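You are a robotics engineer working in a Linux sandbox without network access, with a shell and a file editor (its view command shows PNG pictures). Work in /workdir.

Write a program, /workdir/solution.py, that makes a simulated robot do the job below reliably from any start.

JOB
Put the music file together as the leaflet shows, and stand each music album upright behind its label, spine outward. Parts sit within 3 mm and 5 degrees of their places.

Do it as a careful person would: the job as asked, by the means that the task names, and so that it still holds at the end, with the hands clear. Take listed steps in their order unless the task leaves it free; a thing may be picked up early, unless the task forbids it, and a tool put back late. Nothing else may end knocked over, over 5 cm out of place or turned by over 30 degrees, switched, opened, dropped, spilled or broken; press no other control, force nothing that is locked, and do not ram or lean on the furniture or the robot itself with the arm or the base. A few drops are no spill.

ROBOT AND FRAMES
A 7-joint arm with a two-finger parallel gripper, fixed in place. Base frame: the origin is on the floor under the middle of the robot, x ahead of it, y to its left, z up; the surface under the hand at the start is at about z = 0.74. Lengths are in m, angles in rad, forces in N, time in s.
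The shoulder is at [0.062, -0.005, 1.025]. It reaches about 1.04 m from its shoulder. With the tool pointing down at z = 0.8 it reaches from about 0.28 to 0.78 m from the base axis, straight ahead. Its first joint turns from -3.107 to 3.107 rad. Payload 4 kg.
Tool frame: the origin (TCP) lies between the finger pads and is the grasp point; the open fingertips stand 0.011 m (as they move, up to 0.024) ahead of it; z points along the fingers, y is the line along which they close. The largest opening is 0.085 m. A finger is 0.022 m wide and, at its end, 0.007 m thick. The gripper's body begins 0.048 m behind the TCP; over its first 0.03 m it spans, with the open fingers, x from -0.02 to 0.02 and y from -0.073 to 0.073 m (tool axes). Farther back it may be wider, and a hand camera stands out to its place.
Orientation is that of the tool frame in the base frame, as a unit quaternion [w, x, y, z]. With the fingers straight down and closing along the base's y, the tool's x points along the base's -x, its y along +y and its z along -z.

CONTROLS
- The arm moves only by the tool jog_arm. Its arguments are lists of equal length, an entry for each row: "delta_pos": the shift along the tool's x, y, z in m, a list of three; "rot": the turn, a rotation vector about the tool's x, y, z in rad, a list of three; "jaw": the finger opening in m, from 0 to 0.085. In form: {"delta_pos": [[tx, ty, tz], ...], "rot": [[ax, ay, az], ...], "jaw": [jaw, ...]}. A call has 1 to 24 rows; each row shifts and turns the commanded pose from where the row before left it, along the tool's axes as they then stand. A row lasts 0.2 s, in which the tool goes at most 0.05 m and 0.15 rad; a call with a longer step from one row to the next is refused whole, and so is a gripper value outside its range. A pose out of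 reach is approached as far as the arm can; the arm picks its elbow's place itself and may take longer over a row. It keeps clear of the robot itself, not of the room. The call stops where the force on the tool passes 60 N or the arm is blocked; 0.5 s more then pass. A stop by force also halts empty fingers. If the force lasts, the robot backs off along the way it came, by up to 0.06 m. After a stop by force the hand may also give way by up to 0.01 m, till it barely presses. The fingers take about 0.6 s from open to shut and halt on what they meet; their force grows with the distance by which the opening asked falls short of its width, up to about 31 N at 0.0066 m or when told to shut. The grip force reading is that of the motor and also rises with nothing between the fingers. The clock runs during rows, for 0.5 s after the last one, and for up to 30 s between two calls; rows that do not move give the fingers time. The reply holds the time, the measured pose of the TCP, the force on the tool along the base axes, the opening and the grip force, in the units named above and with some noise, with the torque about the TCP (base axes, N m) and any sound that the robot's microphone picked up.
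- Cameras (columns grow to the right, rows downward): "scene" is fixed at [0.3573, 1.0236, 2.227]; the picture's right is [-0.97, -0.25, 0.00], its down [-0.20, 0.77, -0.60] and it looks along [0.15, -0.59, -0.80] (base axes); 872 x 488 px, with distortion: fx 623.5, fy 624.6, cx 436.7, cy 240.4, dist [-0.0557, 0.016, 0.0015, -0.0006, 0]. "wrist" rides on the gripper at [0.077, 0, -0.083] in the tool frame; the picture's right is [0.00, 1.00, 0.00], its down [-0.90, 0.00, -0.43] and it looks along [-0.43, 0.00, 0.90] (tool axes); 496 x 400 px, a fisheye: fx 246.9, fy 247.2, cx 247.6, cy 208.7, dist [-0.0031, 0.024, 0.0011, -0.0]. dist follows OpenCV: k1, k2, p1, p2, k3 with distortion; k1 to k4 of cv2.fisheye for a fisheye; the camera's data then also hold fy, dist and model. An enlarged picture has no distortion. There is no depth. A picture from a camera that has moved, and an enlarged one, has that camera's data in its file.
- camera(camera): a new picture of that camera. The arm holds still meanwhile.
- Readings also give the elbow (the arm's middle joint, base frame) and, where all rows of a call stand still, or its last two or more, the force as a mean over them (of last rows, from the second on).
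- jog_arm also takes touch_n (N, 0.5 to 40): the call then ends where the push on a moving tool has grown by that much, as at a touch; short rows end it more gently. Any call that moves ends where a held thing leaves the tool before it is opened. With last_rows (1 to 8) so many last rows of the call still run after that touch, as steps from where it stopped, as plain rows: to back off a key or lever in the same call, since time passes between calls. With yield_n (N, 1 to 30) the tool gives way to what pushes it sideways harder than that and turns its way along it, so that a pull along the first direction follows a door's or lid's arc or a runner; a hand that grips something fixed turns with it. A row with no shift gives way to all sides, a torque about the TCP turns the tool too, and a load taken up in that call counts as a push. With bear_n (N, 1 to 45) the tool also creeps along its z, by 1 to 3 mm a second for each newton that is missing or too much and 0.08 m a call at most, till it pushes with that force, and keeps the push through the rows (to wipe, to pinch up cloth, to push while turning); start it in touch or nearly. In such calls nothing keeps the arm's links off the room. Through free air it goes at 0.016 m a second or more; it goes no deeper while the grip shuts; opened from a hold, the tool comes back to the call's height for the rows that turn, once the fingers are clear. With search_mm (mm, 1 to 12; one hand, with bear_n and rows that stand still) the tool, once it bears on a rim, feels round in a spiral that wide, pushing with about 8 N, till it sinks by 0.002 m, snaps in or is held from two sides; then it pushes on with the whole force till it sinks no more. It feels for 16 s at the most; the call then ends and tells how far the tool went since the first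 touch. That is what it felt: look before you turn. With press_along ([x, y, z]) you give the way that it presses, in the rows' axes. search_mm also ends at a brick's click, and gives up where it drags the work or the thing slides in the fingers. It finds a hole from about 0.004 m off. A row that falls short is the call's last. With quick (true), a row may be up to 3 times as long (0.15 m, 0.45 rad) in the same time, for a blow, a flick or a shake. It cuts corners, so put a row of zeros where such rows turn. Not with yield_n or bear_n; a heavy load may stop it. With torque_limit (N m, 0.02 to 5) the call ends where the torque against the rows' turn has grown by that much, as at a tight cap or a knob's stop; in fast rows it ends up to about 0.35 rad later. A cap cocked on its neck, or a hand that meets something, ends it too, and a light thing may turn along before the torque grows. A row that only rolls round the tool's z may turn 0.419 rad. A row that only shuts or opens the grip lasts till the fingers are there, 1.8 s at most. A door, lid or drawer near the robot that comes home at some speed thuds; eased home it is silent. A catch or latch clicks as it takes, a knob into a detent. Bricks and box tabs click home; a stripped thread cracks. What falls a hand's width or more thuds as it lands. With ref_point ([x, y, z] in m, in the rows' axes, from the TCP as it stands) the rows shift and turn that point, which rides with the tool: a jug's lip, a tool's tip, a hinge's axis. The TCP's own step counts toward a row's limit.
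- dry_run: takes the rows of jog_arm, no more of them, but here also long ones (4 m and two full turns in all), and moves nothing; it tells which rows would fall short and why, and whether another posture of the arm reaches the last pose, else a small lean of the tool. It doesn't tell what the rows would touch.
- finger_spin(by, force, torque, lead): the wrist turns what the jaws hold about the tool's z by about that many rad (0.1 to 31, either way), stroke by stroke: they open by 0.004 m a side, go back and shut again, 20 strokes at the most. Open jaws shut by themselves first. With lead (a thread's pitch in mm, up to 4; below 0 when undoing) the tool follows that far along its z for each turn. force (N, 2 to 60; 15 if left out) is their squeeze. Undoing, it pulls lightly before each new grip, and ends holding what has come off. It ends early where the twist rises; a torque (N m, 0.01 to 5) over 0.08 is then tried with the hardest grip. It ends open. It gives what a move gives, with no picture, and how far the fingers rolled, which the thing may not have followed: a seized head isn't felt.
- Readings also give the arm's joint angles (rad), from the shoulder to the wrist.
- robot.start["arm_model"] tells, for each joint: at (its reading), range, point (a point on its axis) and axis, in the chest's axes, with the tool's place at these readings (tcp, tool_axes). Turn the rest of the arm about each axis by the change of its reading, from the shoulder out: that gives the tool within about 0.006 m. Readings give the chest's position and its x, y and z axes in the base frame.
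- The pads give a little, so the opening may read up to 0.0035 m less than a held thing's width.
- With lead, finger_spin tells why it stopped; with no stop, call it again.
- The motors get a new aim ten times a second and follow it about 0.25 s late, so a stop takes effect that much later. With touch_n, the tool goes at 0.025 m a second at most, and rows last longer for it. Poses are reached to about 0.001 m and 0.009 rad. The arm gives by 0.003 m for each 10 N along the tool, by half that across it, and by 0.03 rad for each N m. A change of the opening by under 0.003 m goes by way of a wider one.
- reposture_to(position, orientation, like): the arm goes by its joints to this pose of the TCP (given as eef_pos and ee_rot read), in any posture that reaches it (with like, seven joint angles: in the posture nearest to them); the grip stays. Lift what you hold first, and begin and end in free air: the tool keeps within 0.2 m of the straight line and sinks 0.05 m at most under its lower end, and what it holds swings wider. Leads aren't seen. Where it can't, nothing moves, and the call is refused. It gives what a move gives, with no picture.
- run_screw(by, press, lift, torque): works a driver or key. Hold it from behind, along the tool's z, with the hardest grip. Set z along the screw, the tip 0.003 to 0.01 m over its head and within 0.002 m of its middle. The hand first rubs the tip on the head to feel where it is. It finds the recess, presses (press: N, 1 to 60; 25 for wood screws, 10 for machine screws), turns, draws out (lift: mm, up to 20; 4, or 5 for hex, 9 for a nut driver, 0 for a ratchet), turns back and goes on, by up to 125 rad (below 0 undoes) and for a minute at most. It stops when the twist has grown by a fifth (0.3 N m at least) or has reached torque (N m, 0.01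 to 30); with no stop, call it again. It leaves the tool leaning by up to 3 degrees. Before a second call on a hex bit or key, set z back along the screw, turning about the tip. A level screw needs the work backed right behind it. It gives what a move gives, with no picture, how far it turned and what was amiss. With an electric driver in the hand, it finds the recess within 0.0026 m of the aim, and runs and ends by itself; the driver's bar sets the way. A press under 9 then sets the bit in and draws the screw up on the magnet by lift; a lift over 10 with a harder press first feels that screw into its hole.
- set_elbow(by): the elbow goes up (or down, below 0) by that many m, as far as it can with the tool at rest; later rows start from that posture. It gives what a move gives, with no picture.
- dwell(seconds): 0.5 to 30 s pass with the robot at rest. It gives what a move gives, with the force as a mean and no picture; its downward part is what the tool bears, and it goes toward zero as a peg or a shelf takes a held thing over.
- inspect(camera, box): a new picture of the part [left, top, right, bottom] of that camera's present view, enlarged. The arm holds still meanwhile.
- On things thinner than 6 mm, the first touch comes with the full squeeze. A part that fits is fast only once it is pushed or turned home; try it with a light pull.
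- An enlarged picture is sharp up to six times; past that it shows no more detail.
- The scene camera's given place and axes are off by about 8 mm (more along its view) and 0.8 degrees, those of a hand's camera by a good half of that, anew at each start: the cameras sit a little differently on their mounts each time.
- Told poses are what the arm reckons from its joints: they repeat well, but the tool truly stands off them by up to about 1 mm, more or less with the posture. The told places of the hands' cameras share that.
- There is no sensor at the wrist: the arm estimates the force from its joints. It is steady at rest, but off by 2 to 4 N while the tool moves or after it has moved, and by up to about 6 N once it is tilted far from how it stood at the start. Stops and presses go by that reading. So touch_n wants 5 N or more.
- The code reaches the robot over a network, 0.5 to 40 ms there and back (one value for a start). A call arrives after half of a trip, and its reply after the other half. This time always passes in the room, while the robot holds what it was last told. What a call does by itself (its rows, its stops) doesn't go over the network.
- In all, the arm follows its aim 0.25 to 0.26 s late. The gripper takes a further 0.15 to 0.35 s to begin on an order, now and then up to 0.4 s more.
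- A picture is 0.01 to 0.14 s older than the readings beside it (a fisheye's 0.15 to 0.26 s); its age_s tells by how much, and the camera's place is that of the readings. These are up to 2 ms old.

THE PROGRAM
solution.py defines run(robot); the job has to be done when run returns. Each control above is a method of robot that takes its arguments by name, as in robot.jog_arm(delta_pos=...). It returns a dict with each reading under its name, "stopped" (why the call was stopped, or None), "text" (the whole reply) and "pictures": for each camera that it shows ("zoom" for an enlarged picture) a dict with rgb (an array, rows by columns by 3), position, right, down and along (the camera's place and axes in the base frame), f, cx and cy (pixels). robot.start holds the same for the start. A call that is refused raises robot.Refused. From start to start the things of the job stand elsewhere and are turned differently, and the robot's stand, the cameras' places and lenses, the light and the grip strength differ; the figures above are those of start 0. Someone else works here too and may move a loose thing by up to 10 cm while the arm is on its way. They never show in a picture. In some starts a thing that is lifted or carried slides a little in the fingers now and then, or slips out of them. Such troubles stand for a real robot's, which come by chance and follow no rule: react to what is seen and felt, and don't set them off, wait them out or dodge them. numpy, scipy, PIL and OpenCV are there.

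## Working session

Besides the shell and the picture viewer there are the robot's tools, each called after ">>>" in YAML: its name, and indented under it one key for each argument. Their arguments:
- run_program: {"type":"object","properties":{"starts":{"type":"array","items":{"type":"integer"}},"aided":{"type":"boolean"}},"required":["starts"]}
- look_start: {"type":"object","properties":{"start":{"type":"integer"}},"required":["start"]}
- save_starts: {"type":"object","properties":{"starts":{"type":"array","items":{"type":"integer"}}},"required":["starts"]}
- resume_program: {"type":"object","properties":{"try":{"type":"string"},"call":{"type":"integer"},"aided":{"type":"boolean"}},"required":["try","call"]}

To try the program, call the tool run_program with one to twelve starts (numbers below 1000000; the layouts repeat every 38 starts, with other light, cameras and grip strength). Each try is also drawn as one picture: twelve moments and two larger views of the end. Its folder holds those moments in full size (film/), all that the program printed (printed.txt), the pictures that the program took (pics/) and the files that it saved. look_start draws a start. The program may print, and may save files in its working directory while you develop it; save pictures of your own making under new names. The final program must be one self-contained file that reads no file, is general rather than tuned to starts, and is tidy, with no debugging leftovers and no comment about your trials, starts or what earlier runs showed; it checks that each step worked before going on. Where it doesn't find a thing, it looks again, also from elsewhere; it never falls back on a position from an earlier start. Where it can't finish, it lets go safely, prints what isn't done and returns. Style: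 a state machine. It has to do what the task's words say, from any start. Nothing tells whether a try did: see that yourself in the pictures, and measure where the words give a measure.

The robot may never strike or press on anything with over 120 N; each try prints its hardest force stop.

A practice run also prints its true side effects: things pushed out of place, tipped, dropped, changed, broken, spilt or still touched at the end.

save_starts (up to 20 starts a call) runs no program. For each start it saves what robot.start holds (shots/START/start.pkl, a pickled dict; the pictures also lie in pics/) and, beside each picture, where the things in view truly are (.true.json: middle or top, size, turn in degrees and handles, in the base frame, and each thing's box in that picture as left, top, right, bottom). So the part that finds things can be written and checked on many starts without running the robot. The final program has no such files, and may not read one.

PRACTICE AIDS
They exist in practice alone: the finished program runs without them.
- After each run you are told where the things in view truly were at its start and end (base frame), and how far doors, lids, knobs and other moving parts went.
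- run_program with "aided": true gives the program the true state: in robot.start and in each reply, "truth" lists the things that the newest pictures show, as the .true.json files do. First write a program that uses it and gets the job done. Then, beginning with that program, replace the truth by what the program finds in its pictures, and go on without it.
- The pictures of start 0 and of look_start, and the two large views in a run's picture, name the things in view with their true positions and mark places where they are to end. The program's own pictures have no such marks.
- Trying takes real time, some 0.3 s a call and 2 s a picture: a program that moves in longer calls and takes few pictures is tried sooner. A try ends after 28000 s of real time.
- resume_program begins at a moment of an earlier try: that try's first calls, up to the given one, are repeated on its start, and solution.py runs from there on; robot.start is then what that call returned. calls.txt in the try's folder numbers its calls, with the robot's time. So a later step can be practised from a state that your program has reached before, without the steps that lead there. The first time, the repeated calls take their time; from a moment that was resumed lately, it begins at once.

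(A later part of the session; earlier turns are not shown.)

```bash
cd /workdir; sed -n 1,420p dev/s/e_job.py
```

```text
# ---------------------------------------------------------------- the job

@dataclass(frozen=True, eq=False)
class Kind:
    """How one kind of part is handled."""
    name: str
    shape: Shape
    grip_at: tuple      # x and z of the grasp on the part
    lean: float         # of the fingers at the grasp
    gap: float          # opening that goes round the part
    release: float      # opening that lets go of it in the file
    sunk: float         # how deep it stands in its holder
    most_sag: float     # how far it may slide in the fingers before it is gripped anew
    carried: float      # height of its foot over the mat on the way
    cue: object         # what tells how it hangs in the fingers


MIRROR = Kind("mirror panel", PANEL, (0, 128), 15, 24, 20, 27, 17, 182, plate_cue)
WALL = Kind("divider", DIVIDER, (5, 112), 20, 20, 14, 27, 16, 182, plate_cue)
TAG = Kind("label", LABEL, (0, 58), 0, 20, 11, 15, 12, 100, label_cue)
LYING = Kind("album", ALBUM_LYING, (0, 134), 0, 28, 28, 46, 5, 190, album_cue)
STANDING = Kind("album", ALBUM_STANDING, (0, 201), 20, 36, 19, 46, 13, 250, album_cue)

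HOLDER_FLOOR = 6.0      # over the mat
FILE_FLOOR = 12.0
TRAVEL_HEIGHT = 290.0
UPEND = shift(z=74) @ pitch(90) @ shift(z=-105)     # the standing album within the lying one


@dataclass(eq=False)
class Part:
    kind: Kind
    colour: str
    goal: np.ndarray                # in the file's frame
    pose: np.ndarray = None         # where it was last seen at rest
    home: np.ndarray = None         # where it last stood in its holder
    done: bool = False
    troubles: int = 0

    def name(self):
        return f"{self.colour} {self.kind.name}"

    def paint(self):
        """The colour of its upper edge; the pages at an album's head have none."""
        return None if self.kind is STANDING else self.colour


class State(enum.Enum):
    FIND_FILE = enum.auto()
    CALIBRATE = enum.auto()
    READ_LEAFLET = enum.auto()
    CHOOSE = enum.auto()
    SURVEY = enum.auto()
    DRAW_FILE = enum.auto()
    LOCATE = enum.auto()
    GRASP = enum.auto()
    STAND_UP = enum.auto()
    CARRY = enum.auto()
    INSERT = enum.auto()
    CHECK = enum.auto()
    PUT_BACK = enum.auto()
    SEARCH = enum.auto()
    PICK_UP = enum.auto()
    STAND_LABEL = enum.auto()
    LAY_LABEL = enum.auto()
    WITHDRAW = enum.auto()
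    REVIEW = enum.auto()
    FINISH = enum.auto()
    DONE = enum.auto()


class Job:
    """The state machine. Each state is the method of its name, and gives the next state."""

    MOST_TROUBLES = 14

    def __init__(self, robot):
        self.arm = Arm(robot)
        self.eye = Eye(robot, self.arm)
        self.file = shift(600, 0, 742)      # until it is found: the middle of the reach
        self.parts, self.part = [], None
        self.held = np.eye(4)               # the held part in the tool's frame
        self.album_slots = []
        self.drawn = False                  # whether the file has been pulled nearer
        self.rack = self.relief = None      # the emptied rack, and all that stands on the mat
        self.fallen = None                  # the pose of a label that has fallen
        self.surveys = self.troubles = self.reviews = 0

    def run(self):
        state = State.FIND_FILE
        while state is not State.DONE:
            try:
                state = getattr(self, state.name.lower())()
            except (Trouble, self.arm.robot.Refused, ValueError) as trouble:
                state = self.react(state, trouble)

    def react(self, state, trouble):
        """The state that deals with a step gone wrong."""
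        part = self.part
        print(f"{state.name.lower()}{f' ({part.name()})' if part else ''}: {trouble}")
        if state is State.FINISH:
            return State.DONE
        if part is None:
            self.troubles += 1
            if self.troubles > self.MOST_TROUBLES:
                return State.FINISH
            return State.CHOOSE if self.parts else State.FIND_FILE
        part.troubles += 1
        spent = part.troubles > self.MOST_TROUBLES
        if self.arm.holding:
            if spent and state in (State.PUT_BACK, State.LAY_LABEL):
                return State.FINISH
            if self.held_by_edges():
                return State.STAND_LABEL if state is State.LAY_LABEL else State.LAY_LABEL
            again = state in (State.CARRY, State.INSERT) and part.troubles % 3
            return State.CARRY if again and not isinstance(trouble, (Slid, Stuck)) else State.PUT_BACK
        if spent:
            return State.FINISH
        if state is State.CHECK and type(trouble) is Trouble:
            return State.CHECK
        if isinstance(trouble, Unseen):
            part.pose = None
            if state is State.CHOOSE and part.home is not None and part.kind is not LYING:
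                return State.CHECK
            lost_label = part.kind is TAG and part.home is not None and state is not State.SEARCH
            return State.SEARCH if lost_label else State.SURVEY
        if state is State.INSERT:
            part.pose = self.file @ part.goal
        return State.WITHDRAW

    # ---- helpers

    def travel(self, goal, jaw=None):
        """Take the empty hand over everything to a pose."""
        arm, height = self.arm, self.file[2, 3] + TRAVEL_HEIGHT
        arm.rise(height, rest=0)
        arm.swing(arm.reachable(shift(z=max(0, height - goal[2, 3])) @ goal))
        arm.jaw = jaw or arm.jaw
        arm.move(arm.reachable(goal))

    def solids(self, but=None):
        """The parts that may hide something from the camera."""
        known = [part for part in self.parts if part.pose is not None and part is not but]
        solids = [(part.kind.shape, self.file @ part.goal if part.done else part.pose)
                  for part in known if not (part is self.part and self.arm.holding)]
        if self.arm.holding:
            solids.append((self.part.kind.shape, self.arm.aim @ self.held))
        return solids

    def in_file(self, pose):
        return (abs((inv(self.file) @ pose)[:2, 3]) < 100).all()

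    def look_at_file(self):
        return self.eye.close(apply(self.file, FILE.corners()))

    def track_file(self, views):
        """Bring the file's pose up to date; it is loose and may have been moved."""
        solids = self.solids()
        for span, turn, step in ((0, 0, 0), (14, 4, 1.0), (130, 30, 2.0)):
            guess = self.file
            if span > 100:
                views = views + [self.eye.wide()]
                solids = solids[-1:] if self.arm.holding else []
            if span:
                turns = np.arange(-turn, turn + step, step)
                guess, _ = Scan(FILE, guess, views, (span, span), turns, step, solids=solids).best()
            pose, support = fit(FILE, guess, views, (2, 2, 0.3, 0, 0, 1), solids=solids)
            if support > (0.5 if span else 0.42):
                moved = distance(pose, self.file)
                self.file = pose
                return moved
        raise Trouble("the file does not show")

    def measure(self, part, span):
        """Look at a part from where the hand is, within a span of where it is thought to be."""
        shape = part.kind.shape
        top = shape.corners()[1::2]
        view = self.eye.close(apply(part.pose, np.r_[top + (*span, 0), top - (*span, 0)]))
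        scan = Scan(shape, part.pose, [view], span, np.arange(-6, 6.1, 0.75), 0.5, part.paint())
        pose, score = scan.best(() if self.in_file(part.pose) else self.solids(but=part))
        pose, support = fit(shape, pose, [view], (1, 1, 0, 0, 0, 2), radii=(0.8, 0.6))
        if support < 0.4 or score < 0.22:
            raise Unseen("it is not where it was")
        part.pose = pose

    def sag(self):
        """How far the held part is known to have slid down since it was gripped."""
        return inv(self.held)[2, 3] - self.part.kind.grip_at[1]

    def look_in_hand(self, drops):
        """A view of the held part, and for each drop below its pose how well that fits the view."""
        kind = self.part.kind
        ends = apply(self.arm.aim @ self.held, kind.shape.ends)
        view = self.eye.close([*ends, *(ends - (0, 0, 35)), self.arm.aim[:3, 3]])
        return view, kind.cue(kind.shape, view.tool @ self.held, view, drops, self.part.colour)

    def find_far_corner(self):
        """While a gripped plate still stands, its far corner tells where it is along its length."""
        drops = np.arange(-14, 14, 0.2)
        view, score = self.look_in_hand(drops)
        if score.max() > 0.15:
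            camera = apply(inv(view.tool @ self.held), view.camera()[:3, 3])
            x, _, z = camera - self.part.kind.shape.ends[0]
            drop = drops[score.argmax()]
            self.held = self.held @ shift(x=x * drop / (z + drop))

    def held_by_edges(self):
        return self.part.kind is TAG and self.arm.opening > 15

    def check_hold(self):
        """See how the part hangs. Gives how far it has slid since the last look, None if unclear."""
        if self.arm.level() or self.held_by_edges():
            return None
        least = -max(0, self.sag())
        drops = np.arange(least - 7, 45, 0.2)
        view, score = self.look_in_hand(drops)
        score *= np.interp(drops, (least - 4, least - 2.5), (0.5, 1))
        score *= np.interp(abs(drops), (1.5, 2.5, 45), (1, 0.9, 0.7))
        if score.max() < 0.08:
            return None
        sag = drops[score.argmax()]
        pose, _ = fit(self.part.kind.shape, shift(z=-sag) @ view.tool @ self.held, [view],
                      (0, 0.3, 0, 0, 0, 0.1), radii=(1.0, 0.7))
        self.held = inv(view.tool) @ pose
        return sag

    def require_hold(self):
        if self.check_hold() is None:
            raise Slid("it does not show in the fingers as it should")
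        if self.sag() > self.part.kind.most_sag:
            raise Slid("it has slid too far in the fingers")

    def gap(self, part):
        """The opening that goes round a part where it stands."""
        return part.kind.release + 5 if self.in_file(part.pose) else part.kind.gap

    def grasp_pose(self, part):
        """The tool's pose at the grasp, leaning as far as the reach calls for."""
        (x, z), lean = part.kind.grip_at, part.kind.lean
        if part.kind is TAG and self.in_file(part.pose):
            z = max(z, self.file[2, 3] + 113 - part.pose[2, 3])
        while part.kind is LYING and lean < 40 and self.arm.stretch(
                part.pose @ shift(x, 0, z + 55) @ pointing(lean)) > Arm.FARTHEST:
            lean += 1
        return part.pose @ shift(x, 0, z) @ pointing(lean)

    def bring(self, *poses, **options):
        """Move so that the held part goes through these poses."""
        self.arm.move(*(pose @ inv(self.held) for pose in poses), **options)

    def lift(self):
        """Raise the held part to the height at which it is carried."""
        way = self.file[2, 3] + self.part.kind.carried - (self.arm.aim @ self.held)[2, 3]
        self.arm.rise(self.arm.aim[2, 3] + way, step=15, rest=0)

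    def feel_down(self, path, start, end, limit, step=2.0):
        """Lower the part along path(height) in steps, and yield each height at which it bears."""
        self.bring(path(start + 3), path(start), step=20, rest=3)
        free, height = self.arm.force[2], start
        while height > end:
            height = max(end, height - step)
            self.bring(path(height))
            while self.arm.force[2] - free > limit:
                yield height

    def enter(self, path, start, end, across, onward=0, limit=3.0, step=2.0):
        """Lower the part into a slot; where it bears on the rim, slide it to and fro across it."""
        sweeps = [1.5, 2.5, 3.5, 2.0, 3.0]
        for height in self.feel_down(path, start, end, limit, step):
            if not sweeps:
                raise Stuck("it does not go into its slot")
            width = sweeps.pop(0)
            if (self.check_hold() or 0) > 2:
                self.bring(path(height + 3), path(height))
                continue
            ends = [shift(*across * width * side + onward * width) @ path(height) for side in (1, 1, -1, -1)]
            self.bring(*ends, path(height), step=1.3)

    def lower(self, path, floor):
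        """Lower the part within its slot until it bears. Gives how far over the floor it is then."""
        try:
            self.bring(path(floor + 10), touch=12)
            self.bring(path(floor - 8), step=1.5, touch=7)
        except Blocked:
            pass
        return (inv(path(floor)) @ self.arm.pose @ self.held)[2, 3]

    def seat(self, path, floor, slack=3):
        over = self.lower(path, floor)
        if over > slack and over - (self.check_hold() or 0) > slack + 1:
            raise Stuck("it does not go all the way down")

    def let_go(self):
        self.arm.grip(max(self.part.kind.gap, self.arm.opening + 10))

    def set_down(self, pose):
        """Stand the held part in a slot of a holder, from above, and let go."""
        sunk = self.part.kind.sunk
        droop = 12 if self.arm.level() else 0       # an album hangs askew from a level hand

        def path(height):
            return shift(z=height) @ pose @ shift(y=aside)

        for aside in (0, 2.5, -2.5, 4.5, -4.5):
            try:
                self.enter(path, sunk + 12 + droop, max(6, sunk - 12), pose[:3, 1], limit=4, step=3)
                self.seat(path, 0, 3 + droop)
            except Stuck:
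                continue
            self.let_go()
            self.part.pose = path(0)
            return
        raise Stuck("it does not go into its holder")

    # ---- getting ready

    def find_file(self):
        views = []
        height = 1130 + 30 * (self.troubles % 3)
        for y in (0, 200, -200):
            self.travel(shift(480 + 40 * (self.troubles % 2), y, height) @ pointing(20))
            views.append(self.eye.wide())
        middle = shift(600, 0, self.file[2, 3])
        self.file, score = Scan(FILE, middle, views, (250, 400), np.arange(-45, 46, 3), 2.5).best()
        if score < 0.22:
            raise Unseen("the file does not show")
        return State.CALIBRATE

    def calibrate(self):
        """Measure how the camera truly sits on the hand, from views of the file all round."""
        views, poses = [], []
        for x, y, z, turn, lean in ((-60, -110, 280, 0, 20), (-40, 0, 250, -70, 15),
                                    (0, 0, 250, 0, 0), (-150, 0, 270, 0, 40),
                                    (-40, 0, 250, 70, 15), (-60, 110, 280, 0, 20)):
            self.travel(self.file @ yaw(turn) @ shift(x, y, z) @ pointing(lean))
            view = self.look_at_file()
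            scans = [Scan(FILE, self.file @ shift(z=dz), [view], (15, 15), np.arange(-3, 4, 1.5), 1.25)
                     for dz in range(-20, 21, 5)]
            guess, _ = max((scan.best() for scan in scans), key=lambda found: found[1])
            pose, support = fit(FILE, guess, [view], (5, 5, 5, 1, 1, 2), radii=(2, 1.5, 1, 1))
            if support > 0.5:
                views.append(view)
                poses.append(pose)
        if len(views) < 5:
            raise Unseen("the file does not show from all sides")
        self.file, support = calibrate(views, poses, self.eye.lens)
        if support < 0.5:
            self.eye.lens[:] = 0
            raise Unseen("the views of the file do not agree")
        white = np.median([view.sample(view.project(apply(self.file, (x, y, FILE_FLOOR))[None]))[0]
                           for view in views for x in (-20, 20) for y in (-25, 25)], 0)
        self.eye.balance = self.eye.balance * white.mean() / white
        return State.READ_LEAFLET

    def read_leaflet(self):
        """Read the order of the labels; two views have to agree on it."""
        orders = []
        for x, y, turn in ((-40, 0, 0), (-20, 70, 0), (-20, -70, 0), (-60, 0, 30), (-60, 0, -30)):
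            stand = self.file @ shift(x, y) @ yaw(turn)
            self.travel(stand @ shift(z=330) @ pointing(45))
            view = self.eye.close(apply(stand, [(220, -160, 0), (220, 160, 0), (400, 0, 250)]))
            order = read_order(view, self.file @ shift(100, 0, 160))
            if order and order in orders:
                break
            orders.append(order)
        else:
            raise Unseen("the leaflet cannot be read")
        side = 90 if self.file[1, 3] > -1 else -90
        places = list(zip(order, COMPARTMENTS))
        self.parts = (
            [Part(MIRROR, "copper", shift(82.8, 0, FILE_FLOOR) @ yaw(side))]
            + [Part(WALL, "pink", shift(1.5, y, FILE_FLOOR)) for y in DIVIDER_SLOTS]
            + [Part(TAG, colour, shift(-84.9, y, 48) @ yaw(90)) for colour, y in places]
            + [Part(LYING, colour, shift(1.4, y, FILE_FLOOR)) for colour, y in places])
        return State.SURVEY

    # ---- finding the parts

    def survey(self):
        """Look over the table on both sides of the file for the parts whose places are unknown."""
        x, aside, z = ((-50, 0, 320), (-90, 50, 370), (-10, -50, 350))[self.surveys % 3]
        self.surveys += 1
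        views, front = [], []
        for y in (320, 200, -200, -320) if self.surveys == 1 else (340, 200, 0, -200, -340):
            self.travel(self.file @ shift(x, y + aside, z) @ pointing(5), jaw=85)
            views.append(self.eye.close(apply(self.file, [(-190, y - 200, 40), (110, y + 200, 130)])))
            front.append(self.eye.close(apply(self.file, [(-200, y - 130, 50), (-110, y + 130, 50)])))
        missing = [part for part in self.parts if part.pose is None]
        scans = {}
        for part in sorted(missing, key=lambda part: -part.kind.shape.size.prod()):
            kind = part.kind
            if (kind, part.colour) not in scans:
                if kind is TAG:
                    grid = shift(-170, 0, HOLDER_FLOOR) @ yaw(90), front, (480, 110), np.arange(-30, 31, 6), 1
                else:
                    grid = shift(-20, 0, HOLDER_FLOOR), views, (220, 540), np.arange(-20, 21, 1.5), 1.5
                scans[kind, part.colour] = Scan(kind.shape, self.file @ grid[0], *grid[1:], part.paint())
            margin, least = (45, 0.11) if kind is TAG else (12, 0.27)
            pose, score = scans[kind, part.colour].best(self.solids() + [(FILE, self.file)], margin)
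            if score > least:
                part.pose = part.home = pose
        return State.CHOOSE

    def choose(self):
        """The next part: the leaflet's order of kinds, and among albums the outermost first."""
        left = [part for part in self.parts if not part.done]
        if not left:
            self.part = None
            return State.REVIEW
        peers = [part for part in left if part.kind.name == left[0].kind.name]
        seen = [part for part in peers if part.pose is not None]
        if not seen:
            self.part = peers[0]
            raise Unseen("it is nowhere to be seen")
        self.part = max(seen, key=lambda part: (part.kind is STANDING, distance(part.pose, self.file)))
        if self.part.kind is MIRROR and not self.drawn and self.overreach() > 0:
            return State.DRAW_FILE
        return State.LOCATE

    def overreach(self):
```

```bash
cd /workdir; sed -n 421,800p dev/s/e_job.py
```

```text
        """By how much the arm is too short to hold the panel upright over its rails."""
        grip = shift(z=125 + MIRROR.grip_at[1]) @ pointing(MIRROR.lean)
        return self.arm.stretch(self.file @ self.part.goal @ grip) - Arm.FARTHEST

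    def draw_file(self):
        """Pull the empty file a little nearer, with the fingers behind its front wall."""
        arm, hook = self.arm, shift(-55, 0, 82) @ pointing()
        self.travel(self.file @ shift(z=150) @ hook, jaw=56)
        self.track_file([self.look_at_file()])
        way = min(38, self.overreach() + 10)
        arm.move(self.file @ shift(z=45) @ hook, rest=0)
        arm.move(self.file @ hook, touch=12)
        self.drawn = True
        arm.move(self.file @ shift(x=-12 - way) @ hook, step=4, touch=25)
        self.file = self.file @ shift(x=-way)
        arm.move(self.file @ hook, self.file @ shift(z=150) @ hook, step=25)
        self.track_file([self.look_at_file()])
        return State.CHOOSE

    def locate(self):
        """Measure the part from above, and once more just before the fingers go round it."""
        part = self.part
        over = part.kind.shape.size[2] - part.kind.grip_at[1]
        back = -70 if part.kind is TAG else 0
        self.travel(shift(z=over + 105) @ self.grasp_pose(part) @ shift(x=back), jaw=self.gap(part))
        self.measure(part, (22, 14))
        self.arm.move(self.arm.reachable(shift(z=over + 36) @ self.grasp_pose(part)))
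        self.measure(part, (3, 3))
        if not self.in_file(part.pose):
            part.home = part.pose
        return State.GRASP

    # ---- handling a part

    def grasp(self):
        arm, part = self.arm, self.part
        goal = self.grasp_pose(part)
        over = part.kind.shape.size[2] - part.kind.grip_at[1]
        arm.move(arm.reachable(shift(z=over + 28) @ goal), goal, step=20, touch=14)
        arm.grip(0)
        if not -3 < arm.opening - part.kind.shape.size[1] < 2 or arm.opening < 1.2:
            raise Blocked("the fingers have not closed on it")
        arm.holding = True
        error = untwist(inv(part.pose) @ goal @ inv(arm.pose) @ part.pose) * (1, 0, 1, 0, 1, 0)
        self.held = inv(goal) @ part.pose @ twist(error)
        if part.kind.cue is plate_cue:
            self.find_far_corner()
        arm.rise(goal[2, 3] + part.kind.sunk + 8, step=8)
        try:
            self.require_hold()
        except Slid:
            self.lower(lambda height: shift(z=height) @ part.pose, 0)
            arm.grip(self.gap(part))
            raise
        return State.STAND_UP if part.kind is LYING else State.CARRY

    def tip_hand(self, place, leans):
        """Lean the hand through these angles within the arm's own plane, above a place."""
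        arm = self.arm
        x, y, _ = place[:3, 3] - arm.shoulder
        spot = (shift(*arm.shoulder[:2], self.file[2, 3] + 360)
                @ yaw(np.degrees(np.arctan2(y, x))) @ shift(x=585))
        arm.rise(spot[2, 3], step=20, rest=0)
        arm.move(arm.reachable(spot @ pointing(leans[0])), rest=0)
        for lean in leans:
            arm.swing(arm.reachable(spot @ pointing(lean)))

    def stand_up(self):
        """Turn a lying album upright and stand it in the book block, to be gripped at its head."""
        arm, part = self.arm, self.part
        lean = leaning(arm.aim)
        self.album_slots.append(part.pose @ shift(x=-30))
        upright = self.held @ UPEND
        roomy = [slot for slot in self.album_slots
                 if arm.stretch(slot @ shift(z=110) @ inv(upright)) > 300]
        slot = roomy[-1] if roomy else self.album_slots[0]
        self.tip_hand(slot, (lean, lean + 45, lean + 90))
        part.kind, part.home, self.held = STANDING, slot, upright
        self.bring(shift(z=235) @ slot, shift(z=100) @ slot)
        self.set_down(slot)
        arm.move(arm.aim @ shift(z=-35), step=15, rest=0)
        self.tip_hand(slot, (lean + 90, lean + 45, 20))
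        return State.LOCATE

    def carry(self):
        """Bring the part high over the file, and look at both."""
        arm, part = self.arm, self.part
        height = part.kind.carried
        self.lift()
        for _ in range(3):
            back = {TAG: -25, STANDING: -110}.get(part.kind, -30)
            above = self.file @ shift(back, 0, height - part.goal[2, 3]) @ part.goal
            arm.move(arm.reachable(above @ inv(self.held)), step=35)
            if self.track_file([self.look_at_file()]) < 8:
                break
        self.require_hold()
        return State.INSERT

    def hover(self, pose):
        """Hold the part just over its slot and take the last look at both."""
        self.bring(pose, step=25)
        if self.track_file([self.look_at_file()]) > 8:
            raise Blocked("the file has moved")
        self.check_hold()

    def insert(self):
        arm, part = self.arm, self.part
        {MIRROR: self.insert_panel, WALL: self.insert_divider, TAG: self.insert_label,
         STANDING: self.insert_album}[part.kind](part.goal)
        arm.grip(part.kind.release)
        part.pose = self.file @ part.goal
        arm.rise(part.pose[2, 3] + part.kind.shape.size[2] + 32, step=15, rest=0)
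        return State.CHECK

    def insert_panel(self, goal):
        """Tilt one corner into its rail, then the other, and slide the panel down."""
        def path(height, corner=77.5, tilt=0.0, back=0.0):
            for lean in np.arange(0, 12, 0.25):
                pose = (self.file @ shift(82.8 - back, 0, 137) @ pitch(-lean) @ yaw(heading(goal))
                        @ shift(corner, 0, height - 137) @ pitch(tilt) @ shift(x=-77.5))
                if self.arm.stretch(pose @ inv(self.held)) < Arm.FARTHEST + 5:
                    break
            return pose

        self.hover(path(155, 75.5, 5.5, 15))
        across = self.file[:3, 0]
        self.bring(path(150, 75.5, 5.5))
        self.enter(lambda height: path(height, 75.5, 5.5), 142, 130, across)
        self.bring(path(130, 78, 5.5), path(133, 78.5, 3.5), step=2)
        self.enter(lambda height: path(height, 78.5, 3.5), 133, 121, across)
        self.bring(path(122), step=2, turn=1.2)
        self.bring(*map(path, (105, 85, 60)), touch=14)
        self.seat(path, FILE_FLOOR)

    def insert_divider(self, goal):
        """Tilt the front corner between the front ribs, then level it into the rear ones."""
        def path(height, corner=-77.0, tilt=0.0):
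            return self.file @ shift(corner, goal[1, 3], height) @ pitch(-tilt) @ shift(x=78.5)

        self.hover(path(110, -85, 8))
        across = self.file[:3, 1]
        self.bring(path(101, -82, 8), path(95, -74.7, 8), step=20)
        self.enter(lambda height: path(height, -74.7, 8), 90, 77, across, 0.7 * self.file[:3, 0])
        self.bring(path(72), step=2, turn=1.7)
        self.enter(path, 66, 52, across)
        self.seat(path, FILE_FLOOR)

    def insert_label(self, goal):
        """Lay the label against the front wall and slide it down its pocket."""
        def path(height, back=0.0):
            return self.file @ shift(-84.3 - back, goal[1, 3], height) @ yaw(90)

        self.hover(path(97, 8))
        self.bring(path(84, 3), path(83.5), step=4)
        self.enter(lambda height: path(min(height, 83.5)), 83, 72, self.file[:3, 1])
        clear_of_wall = 113 - inv(self.held)[2, 3]
        self.bring(path(max(52, clear_of_wall), 0.6), step=10)

    def insert_album(self, goal):
        def path(height):
            return self.file @ shift(z=height - FILE_FLOOR) @ goal

        self.arm.move(self.arm.reachable(shift(x=-12) @ path(STANDING.carried) @ inv(self.held)), rest=0)
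        self.bring(shift(x=-12) @ path(185), path(158), step=25)
        self.seat(path, FILE_FLOOR)

    # ---- checking and mending

    def view_from_both_sides(self, part):
        views = []
        back, lean = {STANDING: (130, 38), TAG: (66, 20)}.get(part.kind, (44, 20))
        for side in (-55, 55):
            x, y, z = apply(part.goal, (0, side, part.kind.shape.size[2] + 95))
            goal = self.file @ shift(x - back - 15 * (part.troubles % 3), y, z) @ pointing(lean)
            self.arm.rise(goal[2, 3], rest=0)
            self.arm.move(self.arm.reachable(goal))
            views.append(self.look_at_file())
        self.track_file(views)
        return views

    def verify(self, part, views):
        """Measure a part in the file. It is done if it sits in its place."""
        shape, goal = part.kind.shape, self.file @ part.goal
        solids = self.solids(but=part)
        scans = [Scan(shape, goal @ shift(z=dz), views, (4, 14), (-2, -1, 0, 1, 2), 0.75,
                      part.paint(), solids) for dz in (0, 3, 7, 12, 18, 26)]
        guess, score = max((scan.best() for scan in scans), key=lambda found: found[1])
        pose, support = fit(shape, guess, views, (2, 2, 2, 0, 0.5, 1), radii=(1.0, 0.8), solids=solids)
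        part.done = False
        if support < 0.5 or score < 0.1:
            raise Unseen("it does not show in its place")
        part.pose = pose
        along, across, up = abs((inv(goal) @ pose)[:3, 3])
        part.done = along < 3 and across < 4.5 and up < 3

    def check(self):
        self.verify(self.part, self.view_from_both_sides(self.part))
        if not self.part.done:
            raise Blocked("it does not sit in its place")
        return State.CHOOSE

    def review(self):
        """Look over the albums once more, since one may have nudged another."""
        self.reviews += 1
        albums = sorted((part for part in self.parts if part.kind is STANDING),
                        key=lambda part: abs(part.goal[1, 3]))
        views = self.view_from_both_sides(albums[0])
        for self.part in albums:
            self.verify(self.part, views)
        self.part = None
        settled = all(part.done for part in albums)
        return State.FINISH if settled or self.reviews > 4 else State.CHOOSE

    def put_back(self):
        """Stand the held part in its holder again, to grip it afresh."""
        arm, part = self.arm, self.part
        self.lift()
        height = self.file[2, 3] + part.kind.carried - part.home[2, 3]
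        arm.move(arm.reachable(shift(z=height) @ part.home @ inv(self.held)), step=35)
        self.check_hold()
        self.set_down(part.home)
        return State.WITHDRAW

    # ---- a label that has fallen

    def find_rack(self):
        """Measure the emptied rack; it stands where the panel and the dividers stood."""
        homes = [part.home for part in self.parts if part.kind in (MIRROR, WALL)]
        x, y, _ = np.mean([home[:3, 3] for home in homes], 0)
        guess = shift(x, y, self.file[2, 3]) @ yaw(heading(homes[-1]))
        self.travel(guess @ shift(-70, 0, 200) @ pointing(20))
        view = self.eye.close(apply(guess, RACK.corners()))
        pose, _ = Scan(RACK, guess, [view], (15, 15), np.arange(-4, 4.1, 1), 0.75).best()
        pose, support = fit(RACK, pose, [view], (2, 2, 0, 0, 0, 1))
        self.rack = pose if support > 0.4 else guess

    def upright(self, pose):
        """A standing label's pose, facing the way that it will in the file; both faces are alike."""
        return shift(*pose[:3, 3]) @ yaw(heading(self.file) + heading(inv(self.file) @ pose) % 180)

    def search(self):
        """Look for the label's colour all over the mat, and measure how it lies."""
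        part, aside = self.part, (0, 30, -30)[self.part.troubles // 3 % 3]
        if self.rack is None:
            self.find_rack()
        looking_ahead = pointing(8) @ yaw(180)
        views = []
        for y in (330, 170, 10):
            self.travel(self.file @ shift(aside - 170, y, TRAVEL_HEIGHT) @ looking_ahead, jaw=85)
            views.append(self.eye.wide())
        grid = np.stack(np.mgrid[-240:100:4, -140:440:4, 2:70:10], -1)
        outside = (abs(grid[..., :2]) > FILE.size[:2] / 2).any(-1)
        spot, score = find_colour(views, part.colour, apply(self.file, grid), outside)
        if score < 0.1:
            raise Unseen("it does not show on the mat")
        views = []
        for x, y in ((-45, 90), (-10, aside), (-45, -90)):
            self.travel(shift(spot[0] + x, spot[1] + y, self.file[2, 3] + 200) @ looking_ahead)
            views.append(self.eye.close(spot + np.array(list(itertools.product((-40, 40), repeat=3)))))
        middle, miss = fit_outline(LABEL, views, part.colour, spot)
        if miss > 1:
            raise Unseen("what shows on the mat is not the label")
        self.fallen = right_way_up(middle, views[1])
        if self.fallen[2, 2] > 0.98 and abs(self.fallen[2, 3] - self.file[2, 3] - HOLDER_FLOOR) < 3:
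            part.pose = self.upright(self.fallen)
            return State.LOCATE
        return State.PICK_UP

    def room(self, tool, hand):
        """How far the hand at this pose keeps over all that stands on the mat."""
        return self.relief.clearance(tool, hand) if self.arm.at_ease(tool) else -np.inf

    def first_place(self, places, held, hand):
        return next((place for place in places if self.room(place @ inv(held), hand) > 1), None)

    def slots(self):
        """The free places in the label strip, the outermost first, each facing both ways."""
        homes = [part.home for part in self.parts if part.kind is TAG and (part.done or part is self.part)]
        homes.sort(key=lambda home: -distance(home, self.file))
        return [home @ yaw(turn) for home in homes for turn in (0, 180)]

    def beds(self):
        """Places along the rack's bars where a label lies with room for the fingers beside it."""
        return [self.rack @ shift(x, y, 32.5) @ yaw(turn) @ roll(-90) @ shift(z=-31)
                for turn in (90, -90) for x in (-22, 22) for y in (0, 40, -40)]

    def plan_pick_up(self):
        """A grip from which the label can be stood up, or else one to lay it on the rack with."""
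        strip = [(STRIP, part.home) for part in self.parts if part.kind is TAG and part.home is not None]
        self.relief = Relief(self.file, self.solids() + strip + [(FILE, self.file), (RACK, self.rack)])
        middle = self.fallen @ shift(z=31)
        gap = self.relief.clearance(middle, [(0, 0, 0)]) - 1.5
        if abs(middle[2, 1]) > 0.99 and abs(gap) < 3:
            turn = np.degrees(np.arctan2(-middle[0, 2], middle[1, 2]))
            self.fallen = shift(*middle[:3, 3] - (0, 0, gap)) @ yaw(turn) @ roll(-90) @ shift(z=-31)
        hands = {width: hand_points(width + 10) for width in LABEL.size[::2]}
        slots, beds, plans = self.slots(), self.beds(), []
        for grip, width in edge_grips(self.fallen):
            held, hand = inv(grip) @ self.fallen, hands[width]
            if self.room(grip, hand) > 0:
                if self.first_place(slots, held, hand) is not None:
                    return grip, width, State.STAND_LABEL
                if self.first_place(beds, held, hand) is not None:
                    plans.append((grip, width, State.LAY_LABEL))
        if not plans:
            raise Trouble("the fingers have no room round it")
        return min(plans, key=lambda plan: (plan[1], abs((inv(self.fallen) @ plan[0])[2, 3] - 31) > 12))

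    def pick_up(self):
        """Grip the fallen label by two of its edges."""
        arm = self.arm
        grip, width, state = self.plan_pick_up()
        self.travel(shift(z=50) @ grip, jaw=width + 10)
        arm.move(shift(z=8) @ grip, touch=12)
        advance = fingertip(width) - fingertip(width + 10)
        try:
            arm.move(shift(z=advance - 2.5) @ grip, step=1.5, touch=7)
        except Blocked:
            arm.move(shift(z=advance + 0.4) @ arm.aim)
        arm.grip(0)
        if not -4 < arm.opening - width < 2:
            self.let_go()
            raise Blocked("the fingers have not closed on it")
        arm.holding, self.held = True, inv(arm.pose) @ self.fallen
        arm.move(shift(*(0, 0, 3) - 12 * self.fallen[:3, 1]) @ arm.aim, step=4)
        return state

    def fly_to(self, places):
        """Carry the edge-held label to just over the first place that has room."""
        place = self.first_place(places, self.held, hand_points(self.arm.opening + 10))
        if place is None:
            raise Stuck("the hand has no room to put it down")
        self.travel(shift(z=70) @ place @ inv(self.held))
        return place

    def stand_label(self):
        self.set_down(self.fly_to(self.slots()))
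        self.part.pose = self.upright(self.part.pose)
        return State.WITHDRAW

    def lay_label(self):
        bed = self.fly_to(self.beds())
        self.lower(lambda height: shift(z=height) @ bed, 0)
        self.let_go()
        self.part.troubles += 1
        return State.WITHDRAW

    # ---- taking the hand away

    def withdraw(self):
        """Open the fingers and take the hand up and clear."""
        arm, part = self.arm, self.part
        arm.grip(max(arm.opening, part.kind.release))
        if arm.level():
            arm.move(arm.aim @ shift(z=-35), step=15, rest=0)
            self.tip_hand(arm.aim, (90, 45, 20))
        arm.rise(min(arm.aim[2, 3] + 60, self.file[2, 3] + TRAVEL_HEIGHT), step=15)
        if part.troubles > self.MOST_TROUBLES:
            return State.FINISH
        if part.pose is not None:
            return State.LOCATE
        return State.SEARCH if part.kind is TAG and part.home is not None else State.CHOOSE

    def finish(self):
        """Let go, take the hand clear and tell what is not done."""
        left = [part.name() for part in self.parts if not part.done]
        if not self.parts:
            print("Not done: the file or its leaflet was not found, so nothing was put together.")
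        else:
            print("Not done: " + ", ".join(left) if left else "The music file is complete.")
        if self.arm.holding:
            self.let_go()
        self.arm.rise(self.file[2, 3] + TRAVEL_HEIGHT + 60, step=25)
        return State.DONE


def run(robot):
    Job(robot).run()
```

```bash
cd /workdir; cat dev/sl.sh; cat dev/t.py; cat dev/t21.py; cat dev/t19.py; ls runs/032_start63 | head -20; ls runs/032_start63/film; python3 dev/t19.py 032 | tail -60
```

```text
#!/bin/bash
# short log: sl.sh DIR from to
awk -v a=${2:-0} -v b=${3:-99999} '$1>=a && $1<=b' /workdir/runs/$1/log.txt | grep -v -E '^ *[0-9]+ (CHOOSE|GRASP|CARRY|INSERT|CHECK)|^ *[0-9]+       ' | sed -E 's/ +/ /g; s/\[ /[/g; s/ \]/]/g; s/scan None //; s/tyaw -?[0-9.]+ //; s/(LOCATE [a-z ]+)\[.*/\1/' | awk '/ sag /{printf "%s %s%s ", $1, $4,$5; s=1; next} {if(s){$1=""}; s=0; print}' | cut -c1-200
import pickle,glob,time,sys,os
os.chdir('/workdir')
for f in sorted(glob.glob('dev/s/[a-c]_*.py')): exec(compile(open(f).read(),f,'exec'),globals()) if 0 else None
exec(compile(''.join(open(f).read() for f in sorted(glob.glob('dev/s/[a-e]_*.py'))),'sol','exec'),globals())
sys.path.insert(0,'dev'); from mont import mont
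np.set_printoptions(precision=2,suppress=True,linewidth=200)
def load(f,lens):
    p=pickle.load(open(f if f.endswith('.pkl') else f+'.pkl','rb')); v=View(p['pic'],p['w']*1e3,lens,p.get('balance',np.ones(3))); v.truth=p['truth']; v.name=f; return v
def tr(v,name): return [t for t in v.truth if t['name']==name]
def overlay(v,items,z=2,solids=()):
    im=cv2.resize(v.image[...,::-1].clip(0,255).astype(np.uint8),None,fx=z,fy=z,interpolation=cv2.INTER_CUBIC)
    for sh,P in items:
        X=apply(P,sh.points); ok=v.shows(X,[(sh,P),*solids])
        for u,o in zip(v.project(X),ok):
            if abs(u).max()<5000: cv2.circle(im,(int(u[0]*z+z/2),int(u[1]*z+z/2)),1,(0,255,255) if o else (255,0,0),-1)
    cv2.putText(im,v.name[-14:],(3,14),0,0.5,(0,255,255),1)
    return im
def pz(P): return np.r_[P[:3,3],heading(P)]
KINDS={'mirror panel':MIRROR,'divider':WALL,'label':TAG,'album':LYING}
def L(run,n):
    f=f'runs/{run}/v{n:03d}.pkl'; p=pickle.load(open(f,'rb')); v=load(f,p['lens']); v.p=p; v.name=f'{run[:3]}.{run[9:]} v{n}'
    if p['part']: v.kind=STANDING if p['part'][1] else KINDS[p['part'][0]]; v.colour=p['part'][2]
    return v
def bgr(v,z=1):
    im=cv2.resize((255*(v.image[...,::-1].clip(0,255)/255)**0.75).astype(np.uint8),None,fx=z,fy=z,interpolation=cv2.INTER_CUBIC if z>=1 else cv2.INTER_AREA); cv2.putText(im,v.name,(3,14),0,0.5,(0,255,255),1); return im
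def marks(v,pts,z=1,im=None,col=(0,255,255)):
    im=bgr(v,z) if im is None else im
    for u in v.project(np.array(pts)): 
        if abs(u).max()<5000: cv2.circle(im,(int(u[0]*z+z/2),int(u[1]*z+z/2)),2,col,-1)
    return im
exec(open('/workdir/dev/t.py').read())
run=sys.argv[1]
ims=[bgr(L(run,int(n)),1) for n in sys.argv[3:]]
mont(ims,'pics/a.png',int(sys.argv[2]))
exec(open('/workdir/dev/t11.py').read().split("if __name__")[0])
for d in sorted(glob.glob(f'runs/{sys.argv[1]}_*')):
    run=d[5:]; out=[]; prev=None
    for t,st,n,sag,cl in held_views(run):
        v=L(run,n); ts,e,tt=true_sag(v); key=(v.kind,v.colour,tuple(v.p['part'][3][:2,3].round(1)))
        if prev and prev[0]==key and abs(ts-prev[1])>2 and st!='STAND_UP' and abs(ts)<70: out.append((t,f'{t}:{st[:3]}:{v.kind.name[:3]}{"S" if v.kind is STANDING else ""}:{ts-prev[1]:+.0f}'))
        if (not prev or prev[0]!=key) and 3<abs(ts)<70: out.append((t,f'{t}:{st[:3]}:{v.kind.name[:3]}:={ts:.0f}'))
        prev=key,ts
    for l in open(f'runs/{run}/log.txt'):
        m=re.match(r' *(\d+) PRINT (\w+) \(\w+ (\w+).*left the fingers',l)
        if m: out.append((int(m[1]),f'{m[1]}:{m[2][:3]}:{m[3][:3]}:OUT'))
    print(run,' '.join(o for _,o in sorted(out)))
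calls.txt
film
film.png
log.txt
pics
printed.txt
solution.py
v001.pkl
v002.pkl
v003.pkl
v004.pkl
v005.pkl
v006.pkl
v007.pkl
v008.pkl
v009.pkl
v010.pkl
v011.pkl
v012.pkl
v013.pkl
00_0s.png
01_34s.png
02_60s.png
03_92s.png
04_147s.png
05_174s.png
06_217s.png
07_257s.png
08_320s.png
09_399s.png
10_467s.png
11_569s.png
032_start61 193:CAR:div:+6 1103:CAR:albS:+7
032_start62 
032_start63 368:car:div:OUT
032_start64 612:GRA:alb:=18 706:CAR:albS:+6 1038:INS:albS:+7
032_start65 454:GRA:lab:=5 491:GRA:lab:=-3 531:GRA:lab:=-3 574:GRA:lab:=4 766:GRA:alb:=-4 874:GRA:alb:=-3 980:GRA:alb:=-3 1193:GRA:alb:=-3
032_start66 305:GRA:div:+36 337:INS:div:+7 385:CAR:div:+6 810:car:alb:OUT
032_start67 538:GRA:lab:=7 922:car:alb:OUT
032_start68 
032_start70 534:GRA:lab:=6
032_start71 516:GRA:lab:=6 641:GRA:alb:=20 1056:CAR:albS:+5
032_start88 
032_start93 524:GRA:lab:=6
```

```bash
cd /workdir; awk '$1>=335 && $1<=420' runs/032_start63/log.txt | cut -c1-220 | head -50; grep END runs/032_start63/log.txt
```

```text
  338    feel 66 0.6 0.2 0.1 0.4 1.3 1.7 0.9 1.1
  342    STOP jog_arm stopped in row 10: the force on the tool changed by as much as was asked F [0.6, 2.4, 2.7]
  342    lower -0.1 F [0.6 2.4 2.7]
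  345 CHECK pink divider [ 0.1  0.4  0.   1.9  0.1  0.5 -0.1] 
  349    file v61 scan None fit [0.82] [572.4  51.5 747.5   0.1] err [-1.6  1.5  0. ] tyaw -90.0 tilt 0
  349    verify pink divider v61 scan 0.48 fit [0.83] [ 0.1 -0.2 -0.1  0.  -0.5 -0. ] True err [-0.5  1.2  0.9] tyaw -90.0 tilt 0
  349 CHOOSE pink divider [ 0.2  0.2 -0.   1.9  0.1  0.7 -0.3] 
  349 LOCATE pink divider [ 0.2  0.2 -0.   1.9  0.1  0.7 -0.3] 
  354    measure v62 scan 0.69 fit [1.0] [583.3 231.4 753.4  -0.2] err [-1.7  1.4  0.9] tyaw -90.0 tilt 0
  356    measure v63 scan 0.58 fit [0.96] [583.2 231.2 753.4  -0.2] err [-1.8  1.2  0.9] tyaw -90.0 tilt 0
  356 GRASP pink divider [ 0.5  0.6  0.   1.6  0.2  0.7 -0.7] 
  360    sag v64 [-1.8, 0.41]
  362    sag v65 [0.0, 0.41]
  362    hold v65 scan None fit [1.0] grip [  4.6  -0.3 111.8] err [-0.5  1.5  0.1] tyaw -90.0 tilt 0
  362 CARRY pink divider [ 0.5  0.6  0.   1.6  0.2  0.6 -0.7] 
  368    SOUND heard: thud
  368    STOP jog_arm stopped in row 7: the held thing left the tool F [-1.2, 1.8, 0.5]
  368 PRINT carry (pink divider): the part left the fingers
  368    REACT v65 scan None fit None -> WITHDRAW
  368 WITHDRAW pink divider [ 0.2  0.2  0.   1.7  0.1  0.9 -0.2] 
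  369 LOCATE pink divider [ 0.2  0.2  0.   1.7  0.1  0.9 -0.2] 
  372 PRINT locate (pink divider): it is not where it was
  372    REACT v66 scan 0.23 fit [0.3] -> SURVEY
  372 SURVEY pink divider [ 0.5  0.5  0.   1.5  0.2  0.9 -0.6] 
  391    scores v76 [0.23]
  391       pink divider None
  391       green label (array([-153.6,  212. ,    5.9,   90. ]), 'err [-1.5  1.2  0.4] tyaw -90.0 tilt 0')
  391       yellow label (array([-152.5,  356. ,    5.9,   96. ]), 'err [-0.6  1.2  0.4] tyaw -90.0 tilt 0')
  391       purple label (array([-154.6,  164. ,    5.9,   90. ]), 'err [-2.4  1.2  0.4] tyaw -90.0 tilt 0')
  391       red label (array([-153.5,  308. ,    5.9,   90. ]), 'err [-1.5  1.2  0.4] tyaw -90.0 tilt 0')
  391       blue label (array([-153.6,  260. ,    5.9,   90. ]), 'err [-1.5  1.2  0.4] tyaw -90.0 tilt 0')
  391       green album (array([ -18.4, -264.1,    5.9,   -0.5]), 'err [-0.7  2.3  0.4] tyaw -90.0 tilt 90')
  391       yellow album (array([ -16.9, -355.6,    5.9,   -0.5]), 'err [0.9 2.8 0.4] tyaw -90.0 tilt 90')
  391       purple album (array([ -18.3, -219.1,    5.9,   -0.5]), 'err [-0.7  1.3  0.4] tyaw -90.0 tilt 90')
  391       red album (array([ -18.4, -310.6,    5.9,   -0.5]), 'err [-0.6  1.8  0.4] tyaw -90.0 tilt 90')
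  391       blue album (array([ -18.3, -172.6,    5.9,   -0.5]), 'err [-0.7  1.8  0.4] tyaw -90.0 tilt 90')
  391 CHOOSE pink divider [-0.5  0.4  0.   1.2 -0.1  1.5  0.6] 
  391 PRINT choose (pink divider): it is nowhere to be seen
  391    REACT v76 scan None fit None -> CHECK
  391 CHECK pink divider [-0.5  0.4  0.   1.2 -0.1  1.5  0.6] 
  400    file v78 scan None fit [0.83] [572.4  51.5 747.5   0. ] err [-1.6  1.5 -0. ] tyaw -90.0 tilt 0
  400 PRINT check (pink divider): it does not show in its place
  400    REACT v78 scan 0.28 fit [0.32] -> SURVEY
  400 SURVEY pink divider [ 0.2  0.3 -0.1  1.8  0.2  0.7 -0.5] 
  420    scores v88 [0.26]
  420       pink divider None
  420       green label (array([-153.7,  211.8,    5.9,   90. ]), 'err [-1.5  1.2  0.4] tyaw -90.0 tilt 0')
  420       yellow label (array([-152.7,  355.8,    5.9,   96. ]), 'err [-0.6  1.2  0.4] tyaw -90.0 tilt 0')
  420       purple label (array([-154.7,  163.8,    5.9,   90. ]), 'err [-2.4  1.2  0.4] tyaw -90.0 tilt 0')
  420       red label (array([-153.7,  307.8,    5.9,   90. ]), 'err [-1.5  1.2  0.4] tyaw -90.0 tilt 0')
  569 END mirror panel [0.656, 0.05, 0.839] 90.0 0
  569 END file divider [0.574, 0.098, 0.821] -90.0 0
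  569 END file divider [0.574, 0.002, 0.821] -90.0 0
  569 END file divider [0.574, 0.034, 0.821] -90.0 0
  569 END file divider [0.561, 0.192, 0.77] -90.0 70
  569 END file label [0.42, 0.262, 0.784] -90.0 0
  569 END music album [0.555, -0.215, 0.827] -90.0 90
  569 END file label [0.42, 0.406, 0.784] -90.0 0
  569 END music album [0.555, -0.307, 0.827] -90.0 90
  569 END file label [0.42, 0.214, 0.784] -90.0 0
  569 END music album [0.555, -0.169, 0.827] -90.0 90
  569 END file label [0.42, 0.358, 0.784] -90.0 0
  569 END music album [0.555, -0.261, 0.827] -90.0 90
  569 END file label [0.42, 0.31, 0.784] -90.0 0
  569 END music album [0.555, -0.123, 0.827] -90.0 90
  569 END book block [0.555, -0.215, 0.772] -90.0 0
```

```bash
cd /workdir; python3 dev/t21.py 032_start63 3 66 67 69 71 77 78; awk '$1>=790 && $1<=900' runs/032_start66/log.txt | cut -c1-200 | grep -v '^ *[0-9]*       ' | head -70; grep END runs/032_start66/log.txt
```

```text
  792 LOCATE red album [-0.5  0.4  0.   1.2 -0.   1.2  0. ] 
  796    measure v136 scan 0.91 fit [1.0] [ 624.8 -310.4  752.2   -0.4] err [-0.2  0.6 -0.8] tyaw -90.0 tilt 0
  797    measure v137 scan 0.71 fit [0.97] [ 624.8 -310.4  752.2   -0.4] err [-0.2  0.6 -0.8] tyaw -90.0 tilt 0
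  797 GRASP red album [-0.6  0.6 -0.   1.2 -0.2  1.   0.7] 
  804    sag v138 [0.63, 0.62]
  804    hold v138 scan None fit [1.0] grip [ -0.3   0.1 201.8] err [-0.1  0.6 -1.6] tyaw -90.0 tilt 0
  804 CARRY red album [-0.6  0.6 -0.   1.2 -0.2  1.1  0.7] 
  810    SOUND heard: thud
  810    STOP jog_arm stopped in row 11: the held thing left the tool F [0.7, -0.9, -1.1]
  810 PRINT carry (red album): the part left the fingers
  810    REACT v138 scan None fit None -> WITHDRAW
  810 WITHDRAW red album [-0.2  0.1 -0.1  1.3 -0.   1.4  0.1] 
  811 LOCATE red album [-0.2  0.1 -0.1  1.3 -0.   1.4  0.1] 
  815 PRINT locate (red album): it is not where it was
  815    REACT v139 scan 0.36 fit [0.27] -> SURVEY
  815 SURVEY red album [-0.6  0.6 -0.   1.  -0.2  1.2  0.6] 
  833    scores v149 [0.42]
  833 CHOOSE red album [-0.5  0.6  0.   0.8 -0.1  1.7  0.6] 
  833 LOCATE red album [-0.5  0.6  0.   0.8 -0.1  1.7  0.6] 
  839    measure v150 scan 0.39 fit [0.41] [ 668.6 -199.7  752.6    1.1] err [13.6 19.3 30.6] tyaw -90.0 tilt 90
  840    measure v151 scan 0.34 fit [0.55] [ 672.1 -198.8  752.6   -0.5] err [17.1 20.2 30.6] tyaw -90.0 tilt 90
  840 GRASP red album [-0.4  0.6 -0.   1.2 -0.1  1.   0.5] 
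  844 PRINT grasp (red album): the fingers have not closed on it
  844    REACT v151 scan None fit None -> WITHDRAW
  844 WITHDRAW red album [-0.4  0.6 -0.   1.3 -0.1  0.9  0.4] 
  847 LOCATE red album [-0.4  0.6 -0.   1.2 -0.1  1.   0.4] 
  850 PRINT locate (red album): it is not where it was
  850    REACT v152 scan 0.39 fit [0.36] -> SURVEY
  850 SURVEY red album [-0.4  0.6 -0.   1.1 -0.1  1.2  0.4] 
  868    scores v162 [0.45]
  868 CHOOSE red album [-0.7  0.9  0.   0.3 -0.1  1.9  0.7] 
  868 LOCATE red album [-0.7  0.9  0.   0.3 -0.1  1.9  0.7] 
  874    measure v163 scan 0.34 fit [0.43] [ 667.7 -286.2  752.6    0.1] err [ 12.7 -21.2  30.6] tyaw -90.0 tilt 90
  876    measure v164 scan 0.34 fit [0.48] [ 671.5 -285.2  752.6    0.3] err [ 16.5 -20.2  30.6] tyaw -90.0 tilt 90
  876 GRASP red album [-0.5  0.7 -0.   1.1 -0.2  1.1  0.6] 
  879 PRINT grasp (red album): the fingers have not closed on it
  879    REACT v164 scan None fit None -> WITHDRAW
  879 WITHDRAW red album [-0.5  0.7 -0.   1.1 -0.2  1.   0.6] 
  882 LOCATE red album [-0.5  0.7 -0.   1.  -0.2  1.1  0.6] 
  885    measure v165 scan 0.32 fit [0.45] [ 648.8 -288.   752.6    1.1] err [ -6.2 -23.   30.6] tyaw -90.0 tilt 90
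  887    measure v166 scan 0.34 fit [0.61] [ 645.4 -285.1  752.6   -0.8] err [ -9.6 -20.1  30.6] tyaw -90.0 tilt 90
  887 GRASP red album [-0.6  0.7 -0.   1.1 -0.2  1.1  0.6] 
  891 PRINT grasp (red album): the fingers have not closed on it
  891    REACT v166 scan None fit None -> WITHDRAW
  891 WITHDRAW red album [-0.6  0.7 -0.   1.3 -0.2  0.9  0.6] 
  893 LOCATE red album [-0.6  0.6 -0.   1.1 -0.2  1.1  0.6] 
  897    measure v167 scan 0.3 fit [0.43] [ 643.4 -283.7  752.6    0.6] err [-11.6 -18.7  30.6] tyaw -90.0 tilt 90
  898    measure v168 scan 0.35 fit [0.66] [ 642.6 -283.9  752.6   -0. ] err [-12.4 -18.9  30.6] tyaw -90.0 tilt 90
  898 GRASP red album [-0.6  0.6 -0.   1.2 -0.2  1.   0.6] 
 1062 END mirror panel [0.724, 0.001, 0.839] 90.0 0
 1062 END file divider [0.641, 0.049, 0.821] -90.0 0
 1062 END file divider [0.643, -0.047, 0.821] -89.0 0
 1062 END file divider [0.642, 0.017, 0.821] -90.0 0
 1062 END file divider [0.643, -0.015, 0.821] -89.0 0
 1062 END file label [0.555, 0.064, 0.826] -89.0 0
 1062 END music album [0.655, -0.265, 0.827] -90.0 90
 1062 END file label [0.556, 0.032, 0.826] -89.0 0
 1062 END music album [0.641, 0.033, 0.864] -89.0 0
 1062 END file label [0.556, 0.0, 0.826] -89.0 0
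 1062 END music album [0.655, -0.219, 0.827] -90.0 90
 1062 END file label [0.556, -0.031, 0.826] -90.0 0
 1062 END music album [0.555, -0.091, 0.852] -90.0 0
 1062 END file label [0.556, -0.064, 0.826] -90.0 0
 1062 END music album [0.655, -0.173, 0.827] -90.0 90
 1062 END book block [0.655, -0.265, 0.772] -90.0 0
```

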